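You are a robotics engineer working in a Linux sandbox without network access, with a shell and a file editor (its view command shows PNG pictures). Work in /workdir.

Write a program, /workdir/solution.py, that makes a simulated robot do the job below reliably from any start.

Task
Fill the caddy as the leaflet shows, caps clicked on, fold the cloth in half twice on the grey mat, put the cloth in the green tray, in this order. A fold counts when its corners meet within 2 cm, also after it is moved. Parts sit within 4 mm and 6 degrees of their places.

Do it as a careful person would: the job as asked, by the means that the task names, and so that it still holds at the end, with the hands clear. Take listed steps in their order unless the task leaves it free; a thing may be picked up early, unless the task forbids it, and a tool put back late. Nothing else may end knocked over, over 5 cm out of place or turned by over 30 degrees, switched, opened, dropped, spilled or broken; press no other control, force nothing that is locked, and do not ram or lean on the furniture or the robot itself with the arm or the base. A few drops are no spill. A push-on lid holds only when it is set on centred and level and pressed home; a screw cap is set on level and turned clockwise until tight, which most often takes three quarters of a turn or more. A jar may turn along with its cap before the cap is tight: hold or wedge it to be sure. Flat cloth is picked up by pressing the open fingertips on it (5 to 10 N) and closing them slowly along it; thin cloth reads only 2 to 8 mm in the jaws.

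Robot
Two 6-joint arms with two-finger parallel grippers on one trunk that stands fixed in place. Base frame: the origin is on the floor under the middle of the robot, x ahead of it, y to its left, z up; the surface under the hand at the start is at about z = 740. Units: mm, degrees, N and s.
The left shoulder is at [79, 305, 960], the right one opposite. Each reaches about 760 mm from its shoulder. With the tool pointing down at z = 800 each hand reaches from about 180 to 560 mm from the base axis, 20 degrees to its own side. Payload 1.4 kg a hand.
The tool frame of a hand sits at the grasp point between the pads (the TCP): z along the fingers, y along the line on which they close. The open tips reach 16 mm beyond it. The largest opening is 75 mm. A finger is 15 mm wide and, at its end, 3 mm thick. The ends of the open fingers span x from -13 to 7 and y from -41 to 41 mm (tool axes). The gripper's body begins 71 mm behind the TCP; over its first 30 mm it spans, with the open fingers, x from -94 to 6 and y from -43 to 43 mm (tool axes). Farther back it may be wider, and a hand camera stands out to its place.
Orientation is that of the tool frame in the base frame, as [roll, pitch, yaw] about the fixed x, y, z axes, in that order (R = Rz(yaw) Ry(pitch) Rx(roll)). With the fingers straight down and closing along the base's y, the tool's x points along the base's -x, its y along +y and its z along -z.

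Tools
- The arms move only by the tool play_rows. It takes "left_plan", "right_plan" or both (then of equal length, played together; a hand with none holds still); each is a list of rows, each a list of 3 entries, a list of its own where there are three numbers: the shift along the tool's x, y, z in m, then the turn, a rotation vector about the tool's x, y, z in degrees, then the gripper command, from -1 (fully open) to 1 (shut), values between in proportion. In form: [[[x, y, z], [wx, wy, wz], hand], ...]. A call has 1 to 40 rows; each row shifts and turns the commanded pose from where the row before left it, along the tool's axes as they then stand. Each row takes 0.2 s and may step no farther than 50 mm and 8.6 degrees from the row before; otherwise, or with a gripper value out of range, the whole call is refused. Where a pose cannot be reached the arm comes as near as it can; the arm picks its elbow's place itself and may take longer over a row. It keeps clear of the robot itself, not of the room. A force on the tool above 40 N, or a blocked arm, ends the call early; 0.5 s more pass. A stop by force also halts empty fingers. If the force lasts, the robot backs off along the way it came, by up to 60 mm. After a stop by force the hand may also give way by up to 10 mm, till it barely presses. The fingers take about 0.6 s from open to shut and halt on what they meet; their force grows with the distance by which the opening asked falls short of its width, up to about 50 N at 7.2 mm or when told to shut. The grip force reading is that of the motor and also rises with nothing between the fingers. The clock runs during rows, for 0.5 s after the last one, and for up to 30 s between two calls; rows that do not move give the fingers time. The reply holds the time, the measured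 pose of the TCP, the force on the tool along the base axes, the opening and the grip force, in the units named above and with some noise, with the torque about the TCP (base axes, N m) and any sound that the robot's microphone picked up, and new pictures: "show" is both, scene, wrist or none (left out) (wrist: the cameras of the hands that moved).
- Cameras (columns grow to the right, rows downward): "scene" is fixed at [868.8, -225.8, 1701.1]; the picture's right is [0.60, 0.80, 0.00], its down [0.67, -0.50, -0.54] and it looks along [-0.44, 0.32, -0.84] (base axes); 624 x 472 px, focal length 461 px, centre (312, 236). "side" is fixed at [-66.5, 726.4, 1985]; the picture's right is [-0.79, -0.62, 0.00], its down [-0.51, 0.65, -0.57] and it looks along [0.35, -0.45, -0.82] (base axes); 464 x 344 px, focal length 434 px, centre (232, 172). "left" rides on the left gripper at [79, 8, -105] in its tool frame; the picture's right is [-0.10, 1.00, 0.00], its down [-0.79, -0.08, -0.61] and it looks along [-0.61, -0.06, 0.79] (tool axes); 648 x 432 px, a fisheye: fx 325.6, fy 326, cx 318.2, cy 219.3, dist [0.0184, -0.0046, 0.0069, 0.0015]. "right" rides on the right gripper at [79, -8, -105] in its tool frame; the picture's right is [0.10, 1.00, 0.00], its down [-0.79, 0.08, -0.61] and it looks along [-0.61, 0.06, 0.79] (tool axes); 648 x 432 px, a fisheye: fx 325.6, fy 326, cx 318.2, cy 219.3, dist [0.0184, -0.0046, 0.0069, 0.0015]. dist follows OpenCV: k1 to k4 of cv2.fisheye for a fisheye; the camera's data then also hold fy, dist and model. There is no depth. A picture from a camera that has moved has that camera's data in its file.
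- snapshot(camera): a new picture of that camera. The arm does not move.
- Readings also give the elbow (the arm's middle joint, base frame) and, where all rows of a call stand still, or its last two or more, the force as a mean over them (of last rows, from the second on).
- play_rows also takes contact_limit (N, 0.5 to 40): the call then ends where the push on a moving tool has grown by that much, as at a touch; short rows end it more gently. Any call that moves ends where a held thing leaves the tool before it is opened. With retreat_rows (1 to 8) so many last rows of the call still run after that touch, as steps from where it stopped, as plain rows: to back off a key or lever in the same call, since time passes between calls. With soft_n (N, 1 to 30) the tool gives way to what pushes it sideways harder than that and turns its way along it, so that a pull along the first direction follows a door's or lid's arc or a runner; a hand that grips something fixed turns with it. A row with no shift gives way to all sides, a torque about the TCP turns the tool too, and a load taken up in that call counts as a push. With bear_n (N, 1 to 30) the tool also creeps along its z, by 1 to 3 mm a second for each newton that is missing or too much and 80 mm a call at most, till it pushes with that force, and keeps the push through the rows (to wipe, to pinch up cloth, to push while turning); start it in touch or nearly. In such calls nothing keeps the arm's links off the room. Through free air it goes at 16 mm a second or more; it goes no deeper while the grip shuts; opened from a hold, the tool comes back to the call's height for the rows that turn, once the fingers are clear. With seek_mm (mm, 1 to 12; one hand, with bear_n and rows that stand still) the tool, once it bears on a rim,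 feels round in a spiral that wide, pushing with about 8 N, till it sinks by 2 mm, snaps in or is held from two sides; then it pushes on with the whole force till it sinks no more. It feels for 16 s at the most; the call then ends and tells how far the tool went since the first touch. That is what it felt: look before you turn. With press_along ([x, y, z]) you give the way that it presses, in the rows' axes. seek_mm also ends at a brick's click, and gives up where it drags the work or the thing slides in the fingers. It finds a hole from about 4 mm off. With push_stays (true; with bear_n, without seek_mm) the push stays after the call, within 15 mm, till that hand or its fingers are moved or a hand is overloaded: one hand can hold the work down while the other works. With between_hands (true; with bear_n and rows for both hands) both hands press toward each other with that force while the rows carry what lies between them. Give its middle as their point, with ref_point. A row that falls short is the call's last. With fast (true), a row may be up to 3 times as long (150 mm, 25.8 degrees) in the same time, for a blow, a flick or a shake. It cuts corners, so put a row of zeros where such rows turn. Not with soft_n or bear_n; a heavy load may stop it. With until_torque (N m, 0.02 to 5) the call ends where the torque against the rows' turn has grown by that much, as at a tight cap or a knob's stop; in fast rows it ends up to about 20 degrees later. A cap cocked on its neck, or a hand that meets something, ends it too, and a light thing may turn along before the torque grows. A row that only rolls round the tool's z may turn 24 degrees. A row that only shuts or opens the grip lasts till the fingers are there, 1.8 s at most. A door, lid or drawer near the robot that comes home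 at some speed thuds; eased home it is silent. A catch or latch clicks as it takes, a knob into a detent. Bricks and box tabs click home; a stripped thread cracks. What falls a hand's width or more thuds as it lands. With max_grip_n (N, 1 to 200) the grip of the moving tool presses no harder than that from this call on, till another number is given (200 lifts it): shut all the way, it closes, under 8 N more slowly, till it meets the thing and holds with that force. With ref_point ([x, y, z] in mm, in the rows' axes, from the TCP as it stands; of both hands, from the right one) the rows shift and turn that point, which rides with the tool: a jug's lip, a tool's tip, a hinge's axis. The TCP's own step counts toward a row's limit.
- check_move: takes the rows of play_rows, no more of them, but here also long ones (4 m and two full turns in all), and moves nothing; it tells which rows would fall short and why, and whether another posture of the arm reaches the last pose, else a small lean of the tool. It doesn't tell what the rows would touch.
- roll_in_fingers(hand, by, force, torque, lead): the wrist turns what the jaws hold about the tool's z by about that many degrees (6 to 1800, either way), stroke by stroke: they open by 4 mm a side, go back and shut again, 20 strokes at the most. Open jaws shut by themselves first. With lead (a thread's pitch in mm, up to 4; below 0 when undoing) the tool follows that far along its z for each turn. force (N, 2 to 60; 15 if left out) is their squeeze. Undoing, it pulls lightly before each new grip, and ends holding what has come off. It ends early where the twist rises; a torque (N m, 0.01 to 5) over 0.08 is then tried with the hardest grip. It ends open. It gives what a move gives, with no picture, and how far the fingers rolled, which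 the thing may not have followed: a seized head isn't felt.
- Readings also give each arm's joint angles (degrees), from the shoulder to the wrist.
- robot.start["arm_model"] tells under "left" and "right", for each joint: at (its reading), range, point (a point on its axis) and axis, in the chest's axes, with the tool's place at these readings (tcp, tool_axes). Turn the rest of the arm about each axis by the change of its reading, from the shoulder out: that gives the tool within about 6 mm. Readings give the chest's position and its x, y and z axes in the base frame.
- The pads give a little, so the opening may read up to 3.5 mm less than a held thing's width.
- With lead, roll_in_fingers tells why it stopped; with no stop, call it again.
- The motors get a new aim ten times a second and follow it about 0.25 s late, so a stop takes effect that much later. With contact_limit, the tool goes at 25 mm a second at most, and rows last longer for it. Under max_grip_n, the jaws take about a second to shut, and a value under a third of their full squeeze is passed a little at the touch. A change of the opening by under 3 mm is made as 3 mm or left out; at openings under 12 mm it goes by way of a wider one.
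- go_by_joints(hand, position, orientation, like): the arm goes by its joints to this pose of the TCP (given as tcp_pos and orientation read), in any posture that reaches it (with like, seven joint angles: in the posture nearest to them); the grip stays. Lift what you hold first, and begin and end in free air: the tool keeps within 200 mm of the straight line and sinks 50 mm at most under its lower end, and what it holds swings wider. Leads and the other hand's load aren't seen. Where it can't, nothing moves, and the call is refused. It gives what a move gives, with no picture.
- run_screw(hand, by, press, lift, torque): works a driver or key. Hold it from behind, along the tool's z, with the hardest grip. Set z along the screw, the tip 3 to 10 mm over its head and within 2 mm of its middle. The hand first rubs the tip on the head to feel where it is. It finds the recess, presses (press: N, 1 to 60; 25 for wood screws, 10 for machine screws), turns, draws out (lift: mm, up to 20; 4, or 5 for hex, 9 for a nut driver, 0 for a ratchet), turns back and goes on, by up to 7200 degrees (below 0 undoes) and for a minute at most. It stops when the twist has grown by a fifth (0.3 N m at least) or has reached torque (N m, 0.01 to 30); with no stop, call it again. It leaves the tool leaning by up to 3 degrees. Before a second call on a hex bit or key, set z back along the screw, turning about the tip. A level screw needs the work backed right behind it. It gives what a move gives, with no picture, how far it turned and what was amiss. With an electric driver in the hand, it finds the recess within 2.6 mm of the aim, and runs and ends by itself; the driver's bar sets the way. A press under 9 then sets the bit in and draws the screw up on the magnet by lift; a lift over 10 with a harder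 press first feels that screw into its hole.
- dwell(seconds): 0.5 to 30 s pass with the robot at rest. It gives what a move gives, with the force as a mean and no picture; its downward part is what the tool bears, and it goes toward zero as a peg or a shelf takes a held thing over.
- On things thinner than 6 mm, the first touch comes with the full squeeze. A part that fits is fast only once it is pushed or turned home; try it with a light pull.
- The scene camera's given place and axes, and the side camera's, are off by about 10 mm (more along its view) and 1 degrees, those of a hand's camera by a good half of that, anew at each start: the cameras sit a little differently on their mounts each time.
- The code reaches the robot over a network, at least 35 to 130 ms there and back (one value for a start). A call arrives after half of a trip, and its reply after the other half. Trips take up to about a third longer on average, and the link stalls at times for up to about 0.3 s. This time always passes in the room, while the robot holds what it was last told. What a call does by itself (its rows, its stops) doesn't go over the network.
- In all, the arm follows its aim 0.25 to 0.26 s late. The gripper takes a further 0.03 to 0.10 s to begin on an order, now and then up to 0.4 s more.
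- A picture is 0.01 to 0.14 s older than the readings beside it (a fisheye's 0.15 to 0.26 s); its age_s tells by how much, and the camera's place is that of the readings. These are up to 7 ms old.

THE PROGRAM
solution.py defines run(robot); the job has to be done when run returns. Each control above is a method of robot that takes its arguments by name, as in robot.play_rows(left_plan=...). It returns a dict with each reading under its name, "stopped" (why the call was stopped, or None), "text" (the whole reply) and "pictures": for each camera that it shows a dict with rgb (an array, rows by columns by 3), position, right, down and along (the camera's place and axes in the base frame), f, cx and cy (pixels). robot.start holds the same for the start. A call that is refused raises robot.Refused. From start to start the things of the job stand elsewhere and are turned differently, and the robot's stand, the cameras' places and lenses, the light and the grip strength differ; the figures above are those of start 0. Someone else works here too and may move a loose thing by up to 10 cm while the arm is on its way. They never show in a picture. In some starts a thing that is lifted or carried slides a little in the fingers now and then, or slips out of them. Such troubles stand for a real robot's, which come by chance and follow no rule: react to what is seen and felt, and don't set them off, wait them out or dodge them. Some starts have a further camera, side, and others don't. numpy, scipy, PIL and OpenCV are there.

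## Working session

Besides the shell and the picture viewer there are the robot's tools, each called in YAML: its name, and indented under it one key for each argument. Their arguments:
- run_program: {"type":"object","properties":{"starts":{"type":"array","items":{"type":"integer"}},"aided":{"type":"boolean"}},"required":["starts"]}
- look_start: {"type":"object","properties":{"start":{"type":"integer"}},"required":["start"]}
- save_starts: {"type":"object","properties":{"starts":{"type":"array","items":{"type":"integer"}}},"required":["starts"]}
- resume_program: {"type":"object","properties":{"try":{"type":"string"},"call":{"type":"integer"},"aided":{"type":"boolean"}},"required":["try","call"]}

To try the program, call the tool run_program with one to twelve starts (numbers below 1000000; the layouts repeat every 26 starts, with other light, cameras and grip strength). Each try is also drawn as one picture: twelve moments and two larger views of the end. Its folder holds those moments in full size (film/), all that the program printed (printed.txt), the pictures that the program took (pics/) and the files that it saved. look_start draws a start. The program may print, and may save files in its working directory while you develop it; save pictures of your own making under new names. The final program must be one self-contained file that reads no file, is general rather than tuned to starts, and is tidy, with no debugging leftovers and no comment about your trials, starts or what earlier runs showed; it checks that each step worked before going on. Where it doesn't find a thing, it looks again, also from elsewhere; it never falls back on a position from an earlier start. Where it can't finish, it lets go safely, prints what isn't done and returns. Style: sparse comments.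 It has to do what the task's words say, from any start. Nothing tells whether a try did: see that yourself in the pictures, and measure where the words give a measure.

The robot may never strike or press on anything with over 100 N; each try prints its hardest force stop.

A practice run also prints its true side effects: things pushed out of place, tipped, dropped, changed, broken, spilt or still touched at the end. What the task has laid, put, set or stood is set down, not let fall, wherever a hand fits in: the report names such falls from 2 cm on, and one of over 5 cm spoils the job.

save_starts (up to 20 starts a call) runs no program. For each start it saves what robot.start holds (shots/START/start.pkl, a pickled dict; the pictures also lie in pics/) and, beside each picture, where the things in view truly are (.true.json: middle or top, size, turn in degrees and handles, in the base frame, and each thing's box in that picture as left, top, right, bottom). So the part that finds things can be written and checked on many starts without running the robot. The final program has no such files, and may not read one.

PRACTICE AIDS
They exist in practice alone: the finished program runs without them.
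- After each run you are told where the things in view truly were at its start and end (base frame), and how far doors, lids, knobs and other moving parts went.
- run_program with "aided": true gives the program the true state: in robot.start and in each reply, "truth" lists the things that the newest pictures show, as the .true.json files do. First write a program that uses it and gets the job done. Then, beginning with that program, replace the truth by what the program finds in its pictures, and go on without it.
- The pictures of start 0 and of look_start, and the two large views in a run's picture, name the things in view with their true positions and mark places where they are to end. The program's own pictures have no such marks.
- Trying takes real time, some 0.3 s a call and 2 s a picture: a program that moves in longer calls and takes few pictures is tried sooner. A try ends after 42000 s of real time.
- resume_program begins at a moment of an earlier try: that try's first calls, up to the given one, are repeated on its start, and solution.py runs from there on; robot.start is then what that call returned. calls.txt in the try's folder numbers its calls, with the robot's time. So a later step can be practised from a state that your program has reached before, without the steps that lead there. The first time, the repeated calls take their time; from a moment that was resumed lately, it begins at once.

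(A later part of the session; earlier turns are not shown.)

```bash
cd /workdir && cp src/l_pinch.py dev/old19_l_pinch.txt; cp src/m_cloth.py dev/old19_m_cloth.txt; cat > /tmp/e.py <<'E'
from ed import *
sub('src/d_view.py',"self.cast = np.ones(3, np.float32)","self.cast, self.level = np.ones(3, np.float32), 170.")
sub('src/d_view.py',"return 180 * self.lens.cast","return self.lens.level * self.lens.cast")
sub('src/d_view.py',"np.clip((self.white() / self.lens.cast).max(), 110, 255)","max((self.white() / self.lens.cast).max(), .65 * self.lens.level)")
sub('src/e_calib.py',"""0).astype(np.float32)
        for leeway""","""0).astype(np.float32)
        self.arm.lens.level = float(np.median(whites.mean(1)))
        for leeway""")
sub('src/h_survey.py',"""    red, green, blue = np.moveaxis(picture['rgb'].astype(float), -1, 0)""","""    red, green, blue = np.moveaxis(picture['rgb'] / np.percentile(picture['rgb'].min(2) + 1., 95), -1, 0)""")
sub('src/h_survey.py',"(blue > 50)","(blue > .33)")
sub('src/l_pinch.py','''def persist(move''','''def within_reach(arm, tool):
    """The pose, tilted about the fingertips if the arm does not reach it otherwise."""
    tip = tool * Pose(TIP)
    tilts = np.outer(sorted(range(-20, 31, 2), key=abs), unit(np.cross(tip.p - SHOULDER[arm.side], UP)))
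    tools = Pose(tip.p, turn(tilts) @ tip.R) * Pose(-TIP)
    return tools[int(np.argmax(slack(arm.joints(tools)) > -3))]


def persist(move''')
sub('src/l_pinch.py',"""        for goals in zip(*vias.values()):
            n = int""","""        for goals in zip(*([within_reach(arm, tool) for tool in tools] for arm, tools in vias.items())):
            n = int""")
E
PYTHONPATH=. python3 /tmp/e.py; echo "Lens.level = 170." >> dev/dbg.py; tail -3 dev/dbg.py; grep -n "def slack" -A6 src/a_kin.py; cut -c1-190 runs/158_start58/out.txt | tail -75
```

```text
    return v
Motion.look = _logged_look
Lens.level = 170.
102:def slack(q):
103-    """Degrees left to the nearest joint limit (the stretched elbow counts as one)."""
104-    room = np.minimum(q - Q_LOW - [0, 0, 20, 0, 0, 0], Q_HIGH - q).min(-1)
105-    return np.where(np.isnan(room), -99., room)
106-
107-
108-def joints_of(reply, side):
@c0 laid f-40,9 t-39,9
@c1 laid f-43,7 t-43,6
@c0 open f-33,4 t-13,3
@c1 open f-34,5 t-30,12
@c0 iron f-17,2 t-5,2
@c1 iron f-15,4 t-7,3
@c0 iron f-10,2 t-3,1
@c1 iron f-6,3 t-6,1
@c0 up f-12,38 t-1,1 v-11
@c1 up f-8,40 t4,13 v4
opened       212 c3  -20, 168,  1|    8,  -7,  0|    5,   1, 12| 300 308 top 21 42.2 42.5 
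above        216 c3  -20, 168,  1|    8,  -7,  0|    5,   1, 12| 300 308 top 21 75.1 42.5 
    c30 [ 2. -0.] outmost [ 5. -5.] top [-23.   6.] [ -1. -11.]
above        229 c3  -20, 168,  1|   32,  -9,  0|    5,   1, 12| 294 308 top 21 75.1 42.5 
    c30 [ 2. -0.] outmost None top [-15.  -1.] [ 11. -31.]
FOLD_ONCE    231 c3  -20, 168,  1|   32,  -9,  0|    5,   1, 12| 294 308 top 21 75.1 42.5 
checkpoint 231 fold-once
end left     234 c3  -20, 168,  1|   32,  -9,  0|    5,   1, 12| 294 308 top 21 41.1 42.5 UNSEEN
end left     237 c3  -20, 168,  1|   32,  -9,  0|    5,   1, 12| 294 308 top 21 41.1 42.5 err -0.4,3.6
end left     240 c3  -20, 168,  1|   32,  -9,  0|    5,   1, 12| 294 308 top 21 41.1 42.5 UNSEEN
end left     243 c3  -20, 168,  1|   32,  -9,  0|    5,   1, 12| 294 308 top 21 41.1 42.5 UNSEEN
end left     246 c3  -20, 168,  1|   32,  -9,  0|    5,   1, 12| 294 308 top 21 41.1 42.5 UNSEEN
     pin [ 46. -35.] [32.  4.]
     pinch left tilt 9 z -0.3 2.7 -> 1.8 inner slid -4.1 opening 1.9
raised       254 c3  -29, 154, 12|   -1, -40, 30|    8,   2, 10| 259 296 top 58 1.9 42.5 
   blue 1.00 21
end left     260 c3  -26, 160, 11|   38,  -1,-10|    8,   2, 10| 294 301 top 23 44.8 42.5 UNSEEN
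end left     263 c3  -26, 160, 11|   38,  -1,-10|    8,   2, 10| 294 301 top 23 44.8 42.5 err 5.5,-0.1
end left     266 c3  -26, 160, 11|   38,  -1,-10|    8,   2, 10| 294 301 top 23 44.8 42.5 UNSEEN
end left     269 c3  -26, 160, 11|   38,  -1,-10|    8,   2, 10| 294 301 top 23 44.8 42.5 UNSEEN
end left     272 c3  -26, 160, 11|   38,  -1,-10|    8,   2, 10| 294 301 top 23 44.8 42.5 UNSEEN
     pin [ 47. -22.] [25. 10.]
     pinch left tilt 10 z -0.3 2.8 -> 1.4 inner slid -0.5 opening 2.2
raised       283 c3  -63, 105, 50|   30,   1, -7|   10,   5,  8| 251 263 top 55 2.2 42.5 
   blue 0.00 21
   inset -26 29
laid18       287 c3   -8,-116, 26|   -8,  56, 30|   23,  14,  0|  -42,  19, 25| SPREAD 70 xy 65 top 32 2.2 42.5 
@c3 laid f-40,12 t-45,26
@c3 open f-44,10 t-37,22
@c3 iron f-17,5 t-11,3
@c3 up f-22,38 t-12,10 v-11
above        299 c3   18,-137, 10|   10,  38, 34|   23,  19, 11|  -16,  -2,  9| SPREAD 54 xy 48 top 35 41.8 75.1 
    c23 [ 1. -1.] outmost [18. 21.] top [-11. -11.] [-12. -11.]
above        313 c3   25,-136, 13|   11,  37, 32|   20,  22, 17|   -9,  -1, 12| SPREAD 50 xy 43 top 33 41.8 75.1 
    c23 [ 1. -1.] outmost [17. 19.] top [-6. -5.] [-7. -6.]
FOLD_AGAIN   315 c3   25,-136, 13|   11,  37, 32|   20,  22, 17|   -9,  -1, 12| SPREAD 50 xy 43 top 33 41.8 75.1 
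checkpoint 315 fold-again
    refit tray 0.86 moved [ 3.  -2.5  0.2] err [ 3.4 -2.9 -1.2] tilt None
   JUMP 324 tray [ 506. -337.  744.] [ 528. -330.  744.]
   JUMP 324 green tray [ 506. -337.  755.] [ 528. -330.  755.]
    refit tray 0.86 moved [-1.4  0.2  1.4] err [-2.4  1.3  0.2] tilt None
   tray tilt 0 [-17.  -2.] -6 -> -11 (-10)
stack        333 c3   25,-136, 13|   11,  37, 32|   20,  22, 17|   -9,  -1, 12| SPREAD 50 xy 43 top 33 74.7 70.3 err 5.5,-5.0
     pin [24.  2.] [29. -5.]
     pinch right tilt 26 z 1.9 1.5 -> 1.1 inner slid -18.2 opening 2.2
gripped      344 c3   24,-135, 12|    5,  28, 32|   21,  10,  1|  -11,  -5, 12| SPREAD 43 xy 37 top 32 74.7 1.5 
stack        351 c3   32,-132, 17|   22,  25, 38|   16,  -4,  0|   -2,   1, 16| SPREAD 51 xy 34 top 39 74.7 70.3 err 5.5,-7.0
     pin [17. 19.] [23.  4.]
     pinch right tilt 27 z 2.6 2.2 -> 2.1 inner slid -12.1 opening 2.6
gripped      360 c3   29,-112, 25|   25,  14,  3|   13,  -5,  0|   -5,  21, 24| SPREAD 40 xy 32 top 36 74.7 1.9 
lifted       364 c3   12, -91, 81|   17,  51, 80|   -9,   5, 74|  -23,  43, 80| SPREAD 96 xy 54 top 84 74.7 1.9 
   blue 1.00 21
stack        371 c3   34,-126, 22|   34,  11, 24|   19, -10,  1|   -1,   8, 21| SPREAD 43 xy 36 top 25 74.7 69.9 err 4.5,-6.0
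     pin [23. 31.] [25. 10.]
     pinch right tilt 26 z 1.5 1.4 -> 1.4 inner slid -10.8 opening 4.1
gripped      380 c3   43,-122, 20|   40,   5, 10|   11, -21,  0|    6,   7, 19| SPREAD 42 xy 40 top 30 74.7 3.7 
lifted       384 c3   21,-110, 83|   14,   3, 74|  -23, -19, 55|  -22,  19, 82| SPREAD 87 xy 43 top 90 74.7 3.3 
   blue 1.00 21
stack        391 c3   41,-134, 10|   33, -19,  8|    1, -25,  0|   -3,  -5,  9| SPREAD 39 xy 39 top 24 74.7 70.7 err -1.5,-6.0
     pin [39. 33.] [20. 18.]
     pinch right tilt 27 z 1.9 1.8 -> 1.9 inner slid -18.7 opening 3.0
gripped      398 c3   40,-123, 22|   34,  -2, 30|    8, -22,  0|   -4,   6, 21| SPREAD 45 xy 39 top 38 74.7 3.0 
lifted       402 c3   20,-109, 88|   15,   6,101|   10, -17, 56|  -24,  23, 87| SPREAD 102 xy 52 top 107 74.7 3.0 
   blue 1.00 21
STUCK the corners of the pack could not be picked up nip
```

```bash
cd /workdir && head -22 runs/158_start58/out.txt | cut -c1-170; ls runs/158_start58/v_*above* ; cat cv.sh; ./cv.sh 3 '158_start58/v_2[12]*above*'
```

```text
VARIANT {}
    refit caddy 0.99 moved [0.7 0.7 0.6] err [0.4 1.3 0.5] tilt 0
bottle 0 79
    refit bottle 0.81 moved [ 0.9  0.4 -0. ] err [0.4 1.3 1.3] tilt 0
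   take left tilt 42 q5 17 q6 -21 cost 7 True
    refit bottle 0.91 moved [ 1.2 -0.4 -0.7] err [1.6 0.9 0.6] tilt 0
   gripped 36.3 of 36.5 miss [ 0.1 -0.5 -0.1]
   put cost 4 left tilt 42 q5 -15 q6 18
   hold 0.88 [-0.8  0.9 -0.4] [-0.3 -0.1  0.2] 36.3
    refit caddy 0.94 moved [-1.1 -0.4 -0.1] err [-0.7  0.9  0.3] tilt 0
   hold 0.70 [-0.9  0.8 -0.4] [-0.4 -0.1  0.3] 36.3
    refit caddy 0.82 moved [-0.1  0.3  0.1] err [-0.8  1.2  0.4] tilt 0
   miss [ 1.   1.1 -4.8] skew 0.1
   hold 0.76 [1.1 0.9 0.2] [-0.4 -0.1  0.3] 36.3
    refit caddy 0.86 moved [0.1 0.6 0.4] err [-0.7  1.8  0.8] tilt 0
   miss [1.9 1.3 1.7] skew 0.3
   hold 0.76 [1.6 0.9 0.1] [-0.4 -0.   0.4] 36.3
    refit caddy 0.87 moved [-0.1 -0.5 -0.1] err [-0.7  1.4  0.7] tilt 0
   miss [2.6 0.2 3.3] skew 0.4
   hold 0.80 [1.1 0.9 0.1] [-0.5 -0.1  0.4] 36.3
    refit caddy 0.83 moved [ 0.3 -0.3 -0.2] err [-0.4  1.   0.5] tilt 0
   miss [-0.3 -0.7 -1.6] skew 0.3
runs/158_start58/v_216_above.jpg
runs/158_start58/v_229_above.jpg
runs/158_start58/v_299_above.jpg
runs/158_start58/v_313_above.jpg
#!/bin/bash
# cv.sh cols globs... : montage of scene crops (round the cloth) and wrist pictures
python3 - "$@" <<'PY'
import glob,cv2,sys,numpy as np
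from mont import mont
F=[f for g in sys.argv[2:] for f in sorted(glob.glob('runs/'+g),key=lambda f:(f.split('/')[1],f.split('/')[-1][2:]))];ims=[]
for f in F:
    im=cv2.imread(f)
    if '/s_' in f:
        b,g,r=np.moveaxis(im.astype(float),-1,0);n,_,st,c=cv2.connectedComponentsWithStats(np.uint8((b>1.5*r)&(b>1.1*g)&(b>40)));k=1+st[1:,4].argmax() if n>1 else 0;w=int(max(st[k,2],st[k,3],90)*.7)
        x,y=int(st[k,0]+st[k,2]/2),int(st[k,1]+st[k,3]/2);im=cv2.resize(cv2.copyMakeBorder(im,w,w,w,w,0)[y:y+2*w,x:x+2*w],(300,300),interpolation=cv2.INTER_CUBIC)
    else: im=cv2.resize(im[0:400,124:524],(300,300))
    ims.append(np.uint8(255*(im/255.)**.8))
mont(ims,int(sys.argv[1]),'tmp/a.png',1,[f[5:8]+'.'+f.split('/')[1].split('start')[1]+f.split('/')[-1][1:-4] for f in F])
PY
```

View /workdir/tmp/a.png

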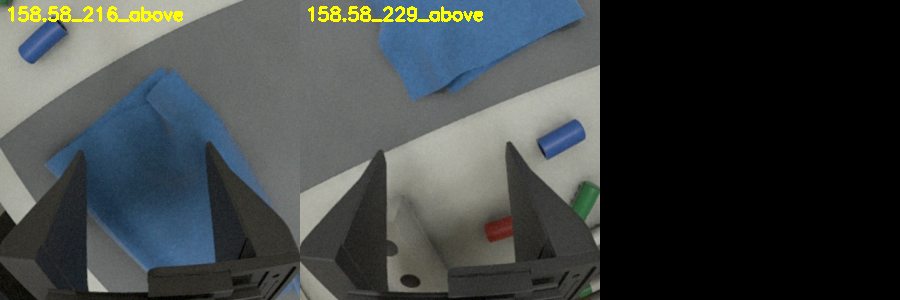

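```bash
cd /workdir && grep -a -A22 CLEARED runs/158_start58/out.txt | cut -c1-150; for r in 156 157 158; do for d in runs/${r}_start*; do echo -n "${d#runs/} "; grep -a "^    c30" $d/out.txt | sed 's/    c30//; s/outmost/o/; s/top/t/; s/\. */ /g; s/\[ */[/g; s/ *\]/]/g' | tr '\n' '|' ; echo; done; done
```

```text
CLEARED
   site [15.  7.] 0 left
end left     133 c3  112, 170,  1| -307, -26,  0| -305, -43,  0| 306 289 top 16 38.1 75.1 err -0.1,-2.9
     pin [30. -3.]
     pinch left tilt 15 z -2.2 0.3 -> 0.4 inner slid 1.9 opening 1.5
end right    145 c3  112, 170,  1| -297, -26,  1| -305, -43,  0| 305 289 top 16 0.0 38.1 err -1.7,-0.2
     pin [33. -2.]
     pinch right tilt 7 z 1.4 1.7 -> 1.6 inner slid 5.1 opening 1.9
end left     153 c3  112, 170,  1| -297, -26,  1| -280, -15,  0| 281 289 top 16 34.0 1.9 err -3.5,-2.2
     pin [25. -3.]
     pinch left tilt 12 z -1.5 0.3 -> 0.5 inner slid 2.6 opening 0.0
end left     164 c3  111, 171,  1| -293, -28,  9| -280, -15,  0| 279 290 top 16 45.5 1.9 err -7.1,-3.0
     pin [27. -4.]
     pinch left tilt 12 z -1.4 0.5 -> 0.4 inner slid 0.9 opening 1.5
end left     175 c3  111, 171,  1| -289, -25,  7| -280, -15,  0| 282 290 top 16 46.2 1.9 err -3.8,-0.6
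     pin [29. -1.]
     pinch left tilt 9 z 0.3 0.6 -> 0.4 inner slid 4.1 opening 3.0
   insets [28. 28.] [ 22. -28.] span 260
far left     187 c3   -4, 177,  2|  -66, -65,234|  -96,   7,233| 233 307 top 255 1.9 1.9 err 2.2,2.4
far right    188 c3   -4, 177,  2|  -66, -65,234|  -96,   7,233| 233 307 top 255 1.9 1.9 err -0.8,-4.2
  at [ -2. 179.] [  41. -131.]
far left     190 c3  -20, 168,  1| -112, -71,165| -154,  -2,162| 233 307 top 185 1.9 1.9 err 2.0,2.4
far right    191 c3  -20, 168,  1| -112, -71,165| -154,  -2,162| 233 307 top 185 1.9 1.9 err 0.0,-4.1
156_start0  [2 -3] o [2 -1] t [-1 -2] [-1 -3]|
156_start12  [2 -2] o [1 -1] t [-8 0] [-8 -1]|
156_start13  [1 -1] o [1 -0] t [-4 -0] [-6 0]|
156_start14  [3 -2] o [1 -1] t [-6 -4] [-7 -3]|
156_start18  [3 -2] o [1 -2] t [-9 -4] [-10 -4]|
156_start22  [2 -2] o [-0 -1] t [-10 2] [-9 3]|
156_start3  [2 -3] o [1 -1] t [-10 -2] [-11 -1]|
156_start30  [2 -2] o [0 -2] t [-10 -7] [-8 -6]|
156_start4  [3 -2] o [1 -1] t [-7 -7] [-9 -5]|
156_start44  [2 -3] o [1 -0] t [-4 0] [-4 2]|
156_start56  [2 -3] o [0 -1] t [-9 -3] [-8 -3]|
156_start70  [3 -2] o [0 -2] t [-4 -2] [-4 -3]|
157_start12  [1 -2] o [1 -0] t [-10 -3] [-11 -3]|
157_start13  [1 -2] o [0 -2] t [-10 1] [-9 1]|
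157_start22  [2 -2] o [1 -2] t [-4 0] [-5 3]|
157_start3  [2 -3] o [1 -1] t [-11 -1] [-13 -1]|
157_start40  [2 -2] o [1 -2] t [-8 -2] [-11 -1]|
157_start44  [3 -3] o [0 -2] t [-9 -2] [-8 -1]|
158_start52  [2 -2] o [1 -0] t [-8 -3] [-8 -4]|
158_start53 
158_start54  [2 -2] o [1 -0] t [-11 2] [-12 2]|
158_start56  [2 -2] o [1 -0] t [-9 -2] [-9 -2]|
158_start57  [2 -2] o [4 -5] t [-12 -1] [-5 -13]|
158_start58  [2 -0] o [5 -5] t [-23 6] [-1 -11]| [2 -0] o None t [-15 -1] [11 -31]|
158_start59 
158_start60  [2 -2] o [1 -0] t [-6 -5] [-10 -0]|
158_start61  [2 -3] o [-1 2] t [-12 -1] [-11 -4]|
158_start62  [1 -2] o [-0 0] t [-13 1] [-11 1]|
158_start63  [2 -3] o [0 -0] t [-10 -4] [-10 -4]|
158_start70  [2 -2] o [1 -1] t [-8 1] [-8 1]|
```

```bash
cd /workdir; python3 t77.py | head -30
```

```text
0 mat [484.  45.] NL [-211.  124.] NR [-172. -179.] yaw 7 abs [273. 169.] [ 312. -134.] tray [ 105. -321.]
1 mat [ 584. -255.] NL [-151.  122.] NR [ -93. -178.] yaw 11 abs [ 433. -133.] [ 491. -433.] tray [  70. -333.]
2 mat [484.  -5.] NL [-181.  106.] NR [-151. -197.] yaw 6 abs [303. 101.] [ 333. -202.] tray [ 118. -316.]
3 mat [484.  -5.] NL [-191.   97.] NR [-133. -203.] yaw 11 abs [293.  92.] [ 351. -208.] tray [ 196. -322.]
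4 mat [484.  45.] NL [-143.  144.] NR [-108. -160.] yaw 7 abs [341. 189.] [ 376. -115.] tray [ 178. -319.]
5 mat [ 434. -105.] NL [-189.  147.] NR [-152. -157.] yaw 7 abs [245.  42.] [ 282. -262.] tray [ 191. -295.]
6 mat [434.  -5.] NL [-195.  144.] NR [-158. -160.] yaw 7 abs [239. 139.] [ 276. -165.] tray [  71. -331.]
7 mat [484. -55.] NL [-153.  116.] NR [-121. -188.] yaw 6 abs [331.  61.] [ 363. -243.] tray [  49. -307.]
8 mat [484.  45.] NL [-122.  163.] NR [-136. -142.] yaw -3 abs [362. 208.] [348. -97.] tray [  98. -334.]
9 mat [484.  -5.] NL [-181.  141.] NR [-177. -164.] yaw 1 abs [303. 136.] [ 307. -169.] tray [ 175. -328.]
10 mat [484.  -5.] NL [-139.  134.] NR [ -98. -169.] yaw 8 abs [345. 129.] [ 386. -174.] tray [ 192. -314.]
11 mat [484.  -5.] NL [-181.  159.] NR [-179. -147.] yaw 0 abs [303. 154.] [ 305. -152.] tray [ 179. -317.]
12 mat [534.  95.] NL [-171.  132.] NR [-134. -171.] yaw 7 abs [363. 227.] [400. -76.] tray [ 161. -318.]
13 mat [484.  45.] NL [-182.  104.] NR [-151. -200.] yaw 6 abs [302. 149.] [ 333. -155.] tray [ 104. -300.]
14 mat [484. -55.] NL [-122.  125.] NR [-114. -180.] yaw 2 abs [362.  70.] [ 370. -235.] tray [ 231. -343.]
15 mat [484. -55.] NL [-200.  107.] NR [-175. -197.] yaw 5 abs [284.  52.] [ 309. -252.] tray [ 157. -331.]
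16 mat [ 434. -105.] NL [-153.  113.] NR [ -88. -186.] yaw 12 abs [281.   8.] [ 346. -291.] tray [ 209. -296.]
17 mat [484. -55.] NL [-147.  101.] NR [ -79. -197.] yaw 13 abs [337.  46.] [ 405. -252.] tray [  65. -327.]
18 mat [584.  -5.] NL [-171.  132.] NR [-134. -171.] yaw 7 abs [413. 127.] [ 450. -176.] tray [ 175. -334.]
19 mat [484.  -5.] NL [-162.   92.] NR [ -91. -205.] yaw 13 abs [322.  87.] [ 393. -210.] tray [ 163. -317.]
20 mat [434. -55.] NL [-220.  106.] NR [-156. -192.] yaw 12 abs [214.  51.] [ 278. -247.] tray [ 158. -325.]
21 mat [484. -55.] NL [-129.  111.] NR [ -98. -193.] yaw 6 abs [355.  56.] [ 386. -248.] tray [ 224. -317.]
22 mat [ 534. -105.] NL [-126.  149.] NR [ -83. -154.] yaw 8 abs [408.  44.] [ 451. -259.] tray [  75. -338.]
23 mat [ 484. -105.] NL [-215.  118.] NR [-180. -185.] yaw 7 abs [269.  13.] [ 304. -290.] tray [ 111. -311.]
24 mat [ 434. -105.] NL [-119.  115.] NR [ -94. -189.] yaw 5 abs [315.  10.] [ 340. -294.] tray [ 210. -319.]
25 mat [484. -55.] NL [-171.  161.] NR [-129. -142.] yaw 8 abs [313. 106.] [ 355. -197.] tray [ 128. -310.]
```

```bash
cd /workdir && cat > t93.py <<'E'
import glob,re,sys,collections
lo,hi=map(int,sys.argv[1:3]);R=collections.defaultdict(list)
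for f in sorted(glob.glob('runs/*_start*/out.txt')):
    r,s=map(int,re.findall(r'(\d+)_start(\d+)',f)[0])
    if not lo<=r<=hi: continue
    t=open(f,errors='ignore').read()
    if '   site' not in t: continue
    t=t.split('   site')[1].split('far left')[0]
    P=re.findall(r'pinch (l|r)\w+ tilt (\d+).*opening ([\d.]+)',t)
    R[s%26].append('%d.%d '%(r,s)+' '.join(h.upper()+[p for p in P if p[0]==h][0][1]+':'+','.join(p[2] for p in P if p[0]==h) for h in 'lr' if any(p[0]==h for p in P)))
for k in sorted(R):
    multi=[x for x in R[k] if ',' in x];print(k,'n',len(R[k]),'|',' | '.join(multi))
E
python3 t93.py 135 158
```

```text
0 n 10 | 
1 n 6 | 149.1 L29:4.2,2.5 R2:2.6 | 151.1 L30:2.5,0.8,1.7 R3:1.8 | 153.1 L30:1.0,2.2 R2:2.3
2 n 6 | 148.2 L14:0.0,2.2 R5:2.6 | 149.2 L12:0.0,2.2 R5:2.6 | 150.2 L18:1.9,2.2,1.6 R5:2.2
3 n 13 | 
4 n 16 | 152.4 L15:1.5 R15:0.0,0.0
5 n 7 | 146.5 L9:0.0,3.7 R5:1.8 | 149.5 L14:0.0,4.1,3.0 R5:2.3 | 150.5 L20:1.4,1.6 R5:2.3 | 158.57 L14:0.0,0.0,4.0,2.0,1.5 R5:1.8
6 n 3 | 154.32 L15:0.0,2.7 R7:3.2 | 158.58 L15:1.5,0.0,1.5,3.0 R7:1.9
8 n 3 | 
9 n 2 | 154.35 L2:0.0,0.0,3.1 R1:1.9
10 n 3 | 
11 n 2 | 
12 n 10 | 
13 n 7 | 156.13 L1:0.7,1.0,2.0 R4:1.7
14 n 13 | 
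15 n 5 | 
17 n 1 | 
18 n 15 | 156.70 L1:0.0,1.6 R2:2.5 | 158.70 L2:1.6 R1:1.6,2.5
19 n 1 | 
20 n 6 | 145.20 L8:1.2,0.0,0.0,0.0,3.8 R8:2.6 | 148.20 L8:0.0,2.0 R8:1.7 | 149.20 L6:2.6 R10:0.0,0.3,2.6 | 153.20 L20:0.0,0.0,2.0 R11:2.6 | 154.46 L3:0.0,5.0 R11:2.4
21 n 1 | 
22 n 8 | 152.22 L13:2.0 R15:0.0,0.0,2.0,0.0
23 n 5 | 145.23 L7:0.0,1.7 R1:4.3 | 148.23 L2:0.0,1.9 R1:4.1 | 153.23 L2:0.0,1.7 R1:1.9
24 n 6 | 153.24 L1:1.2,2.0 R4:2.8
25 n 1 | 
```

```bash
cd /workdir && cat > /tmp/e.py <<'E'
from ed import *
sub('src/l_pinch.py',"""        self.drag({arm: self.tip(arm) + shift})
""","""        for goal in np.linspace(self.tip(arm), self.tip(arm) + shift, int(norm(shift) / 20) + 2)[1:]:
            self.drag(arm, goal)
""")
block('src/l_pinch.py',"    def drag(","    def pat(",'''    def drag(self, arm, goal):
        """Slides fingertips that bear on the cloth."""
        for _ in range(3):
            miss = level(goal - self.tip(arm), 0)
            if norm(miss) > 2.5:
                self.play({arm: arm.order + np.outer([.33, .67, 1], self.sideways(arm, miss))})

''')
sub('src/m_cloth.py',"    def holding(",'''    def draw_in(self, corners):
        """Slides the cloth till its left corner lies clear of the mat's rim and within easy reach; tells whether it had to."""
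        corner, left = corners[self.left], unit(corners[self.left] - corners[self.right])
        x, y, _ = (self.mat.inv() * Pose(corner)).p
        beyond = norm((corner - SHOULDER['left'])[:2]) - 505
        shift = self.on_mat(max(x, K('inx', -155)), max(y, min(y + beyond, 165))) - corner
        if norm(shift) < 20:
            return False
        spot = corner + K('iny', 130) * np.cross(left, UP) - 35 * left + THICK[1] * UP
        arm = min(self.arms, key=lambda arm: norm(spot - SHOULDER[arm.side]))
        self.pat(arm, spot, heading(0), K('inf', 3.5), shift)
        self.tell('drawn%.0f,%.0f' % tuple(shift[:2]), None, self.look(arm))  # dev
        self.park(arm)
        return True

    def holding(''')
sub('src/m_cloth.py',"""        self.take_corners(self.near_corners(), goal)
""","""        corners = self.near_corners()
        self.take_corners(self.near_corners() if self.draw_in(corners) else corners, goal)
""")
E
PYTHONPATH=. python3 /tmp/e.py; grep -n "drag(" src/*.py dev/*.py | cut -c1-120; ./var.sh none "[dict()]" dbg cdbg cgo; cut -c1-170 runs/158_start57/out.txt | grep -a -A60 "   site" | grep -a -v "^far\|^  at\|^@" | head -40
```

```text
src/l_pinch.py:177:    def drag(self, arm, goal):
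src/l_pinch.py:190:            self.drag(arm, goal)
   site [0. 7.] 0 right
end left      89 c3  118, 172,  4| -307, -25, -3| -305, -43,  0| 306 288 top 17 42.0 75.0 err 0.2,-1.1
     pin [28.  0.]
     pinch left tilt 14 z -2.3 0.2 -> 0.2 inner slid -3.2 opening 0.0
end right     98 c3  116, 172,  4| -294, -28, -3| -305, -43,  0| 302 288 top 17 0.0 38.1 err -1.0,-0.0
     pin [30. -3.]
     pinch right tilt 5 z 0.6 0.9 -> 0.9 inner slid 5.6 opening 1.8
end left     106 c3  116, 172,  4| -294, -28, -3| -282, -20,  0| 282 288 top 17 41.8 1.8 err -3.0,-1.6
     pin [27. -3.]
     pinch left tilt 15 z -0.1 0.4 -> 0.3 inner slid -0.5 opening 0.0
end left     118 c3  116, 172,  4| -294, -26, -3| -282, -20,  0| 284 288 top 17 38.1 1.8 err -4.4,-1.7
     pin [32. -6.]
     pinch left tilt 18 z -0.6 0.2 -> 0.2 inner slid 2.6 opening 4.0
end left     130 c3  116, 172,  4| -293, -28, -3| -282, -20,  0| 282 288 top 17 38.1 1.8 err -1.7,-2.2
     pin [35.  3.]
     pinch left tilt 6 z -0.4 0.4 -> 0.2 inner slid 0.1 opening 2.0
end left     141 c3  116, 172,  4| -296, -26, -3| -282, -20,  0| 285 288 top 17 45.5 1.8 err -2.9,-1.9
     pin [39. -5.]
     pinch left tilt 18 z -0.6 -0.1 -> 0.2 inner slid 2.5 opening 1.5
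   insets [27. 22.] [ 19. -38.] span 265
laid6        162 c3   -1, 162,  1|  -25, -22, 17|  -31,  21,  5| 265 307 top 22 1.5 1.8 
opened       173 c3   -1, 162,  1|    5, -13,  7|   -8,   7, 10| 288 307 top 21 41.6 42.2 
above        177 c3   -1, 162,  1|    5, -13,  7|   -8,   7, 10| 288 307 top 21 41.6 75.0 
    c30 [ 2. -2.] outmost [ 4. -5.] top [-12.  -1.] [ -5. -13.]
FOLD_ONCE    180 c3   -1, 162,  1|    5, -13,  7|   -8,   7, 10| 288 307 top 21 41.6 75.0 
checkpoint 180 fold-once
end right    183 c3   -1, 162,  1|    5, -13,  7|   -8,   7, 10| 288 307 top 21 41.6 40.9 err 4.6,1.2
     pin [ 28. -24.] [36.  4.]
     pinch right tilt 11 z -0.5 3.0 -> 1.9 inner slid 1.1 opening 2.0
raised       190 c3  -18, 148, 21|  -29, -54, 26|   -8,   6, 10| 237 294 top 47 41.6 2.0 
   blue 1.00 21
end right    196 c3   -8, 157, 13|   18, -16,  2|   -8,   6, 10| 282 302 top 20 41.6 45.5 err 7.2,2.1
     pin [ 35. -15.] [34.  8.]
     pinch right tilt 10 z -0.5 2.9 -> 1.2 inner slid 1.7 opening 3.1
raised       205 c3  -59, 105, 48|   12, -14,  9|   -8,   6, 10| 236 259 top 57 41.6 2.9 
   blue 0.00 21
   inset -29 30
laid6        208 c3  -49,-117, 22|  -22,  43, 31|   -8,   8, 15|  -38,  28, 21| SPREAD 57 xy 48 top 32 41.6 2.9 
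```

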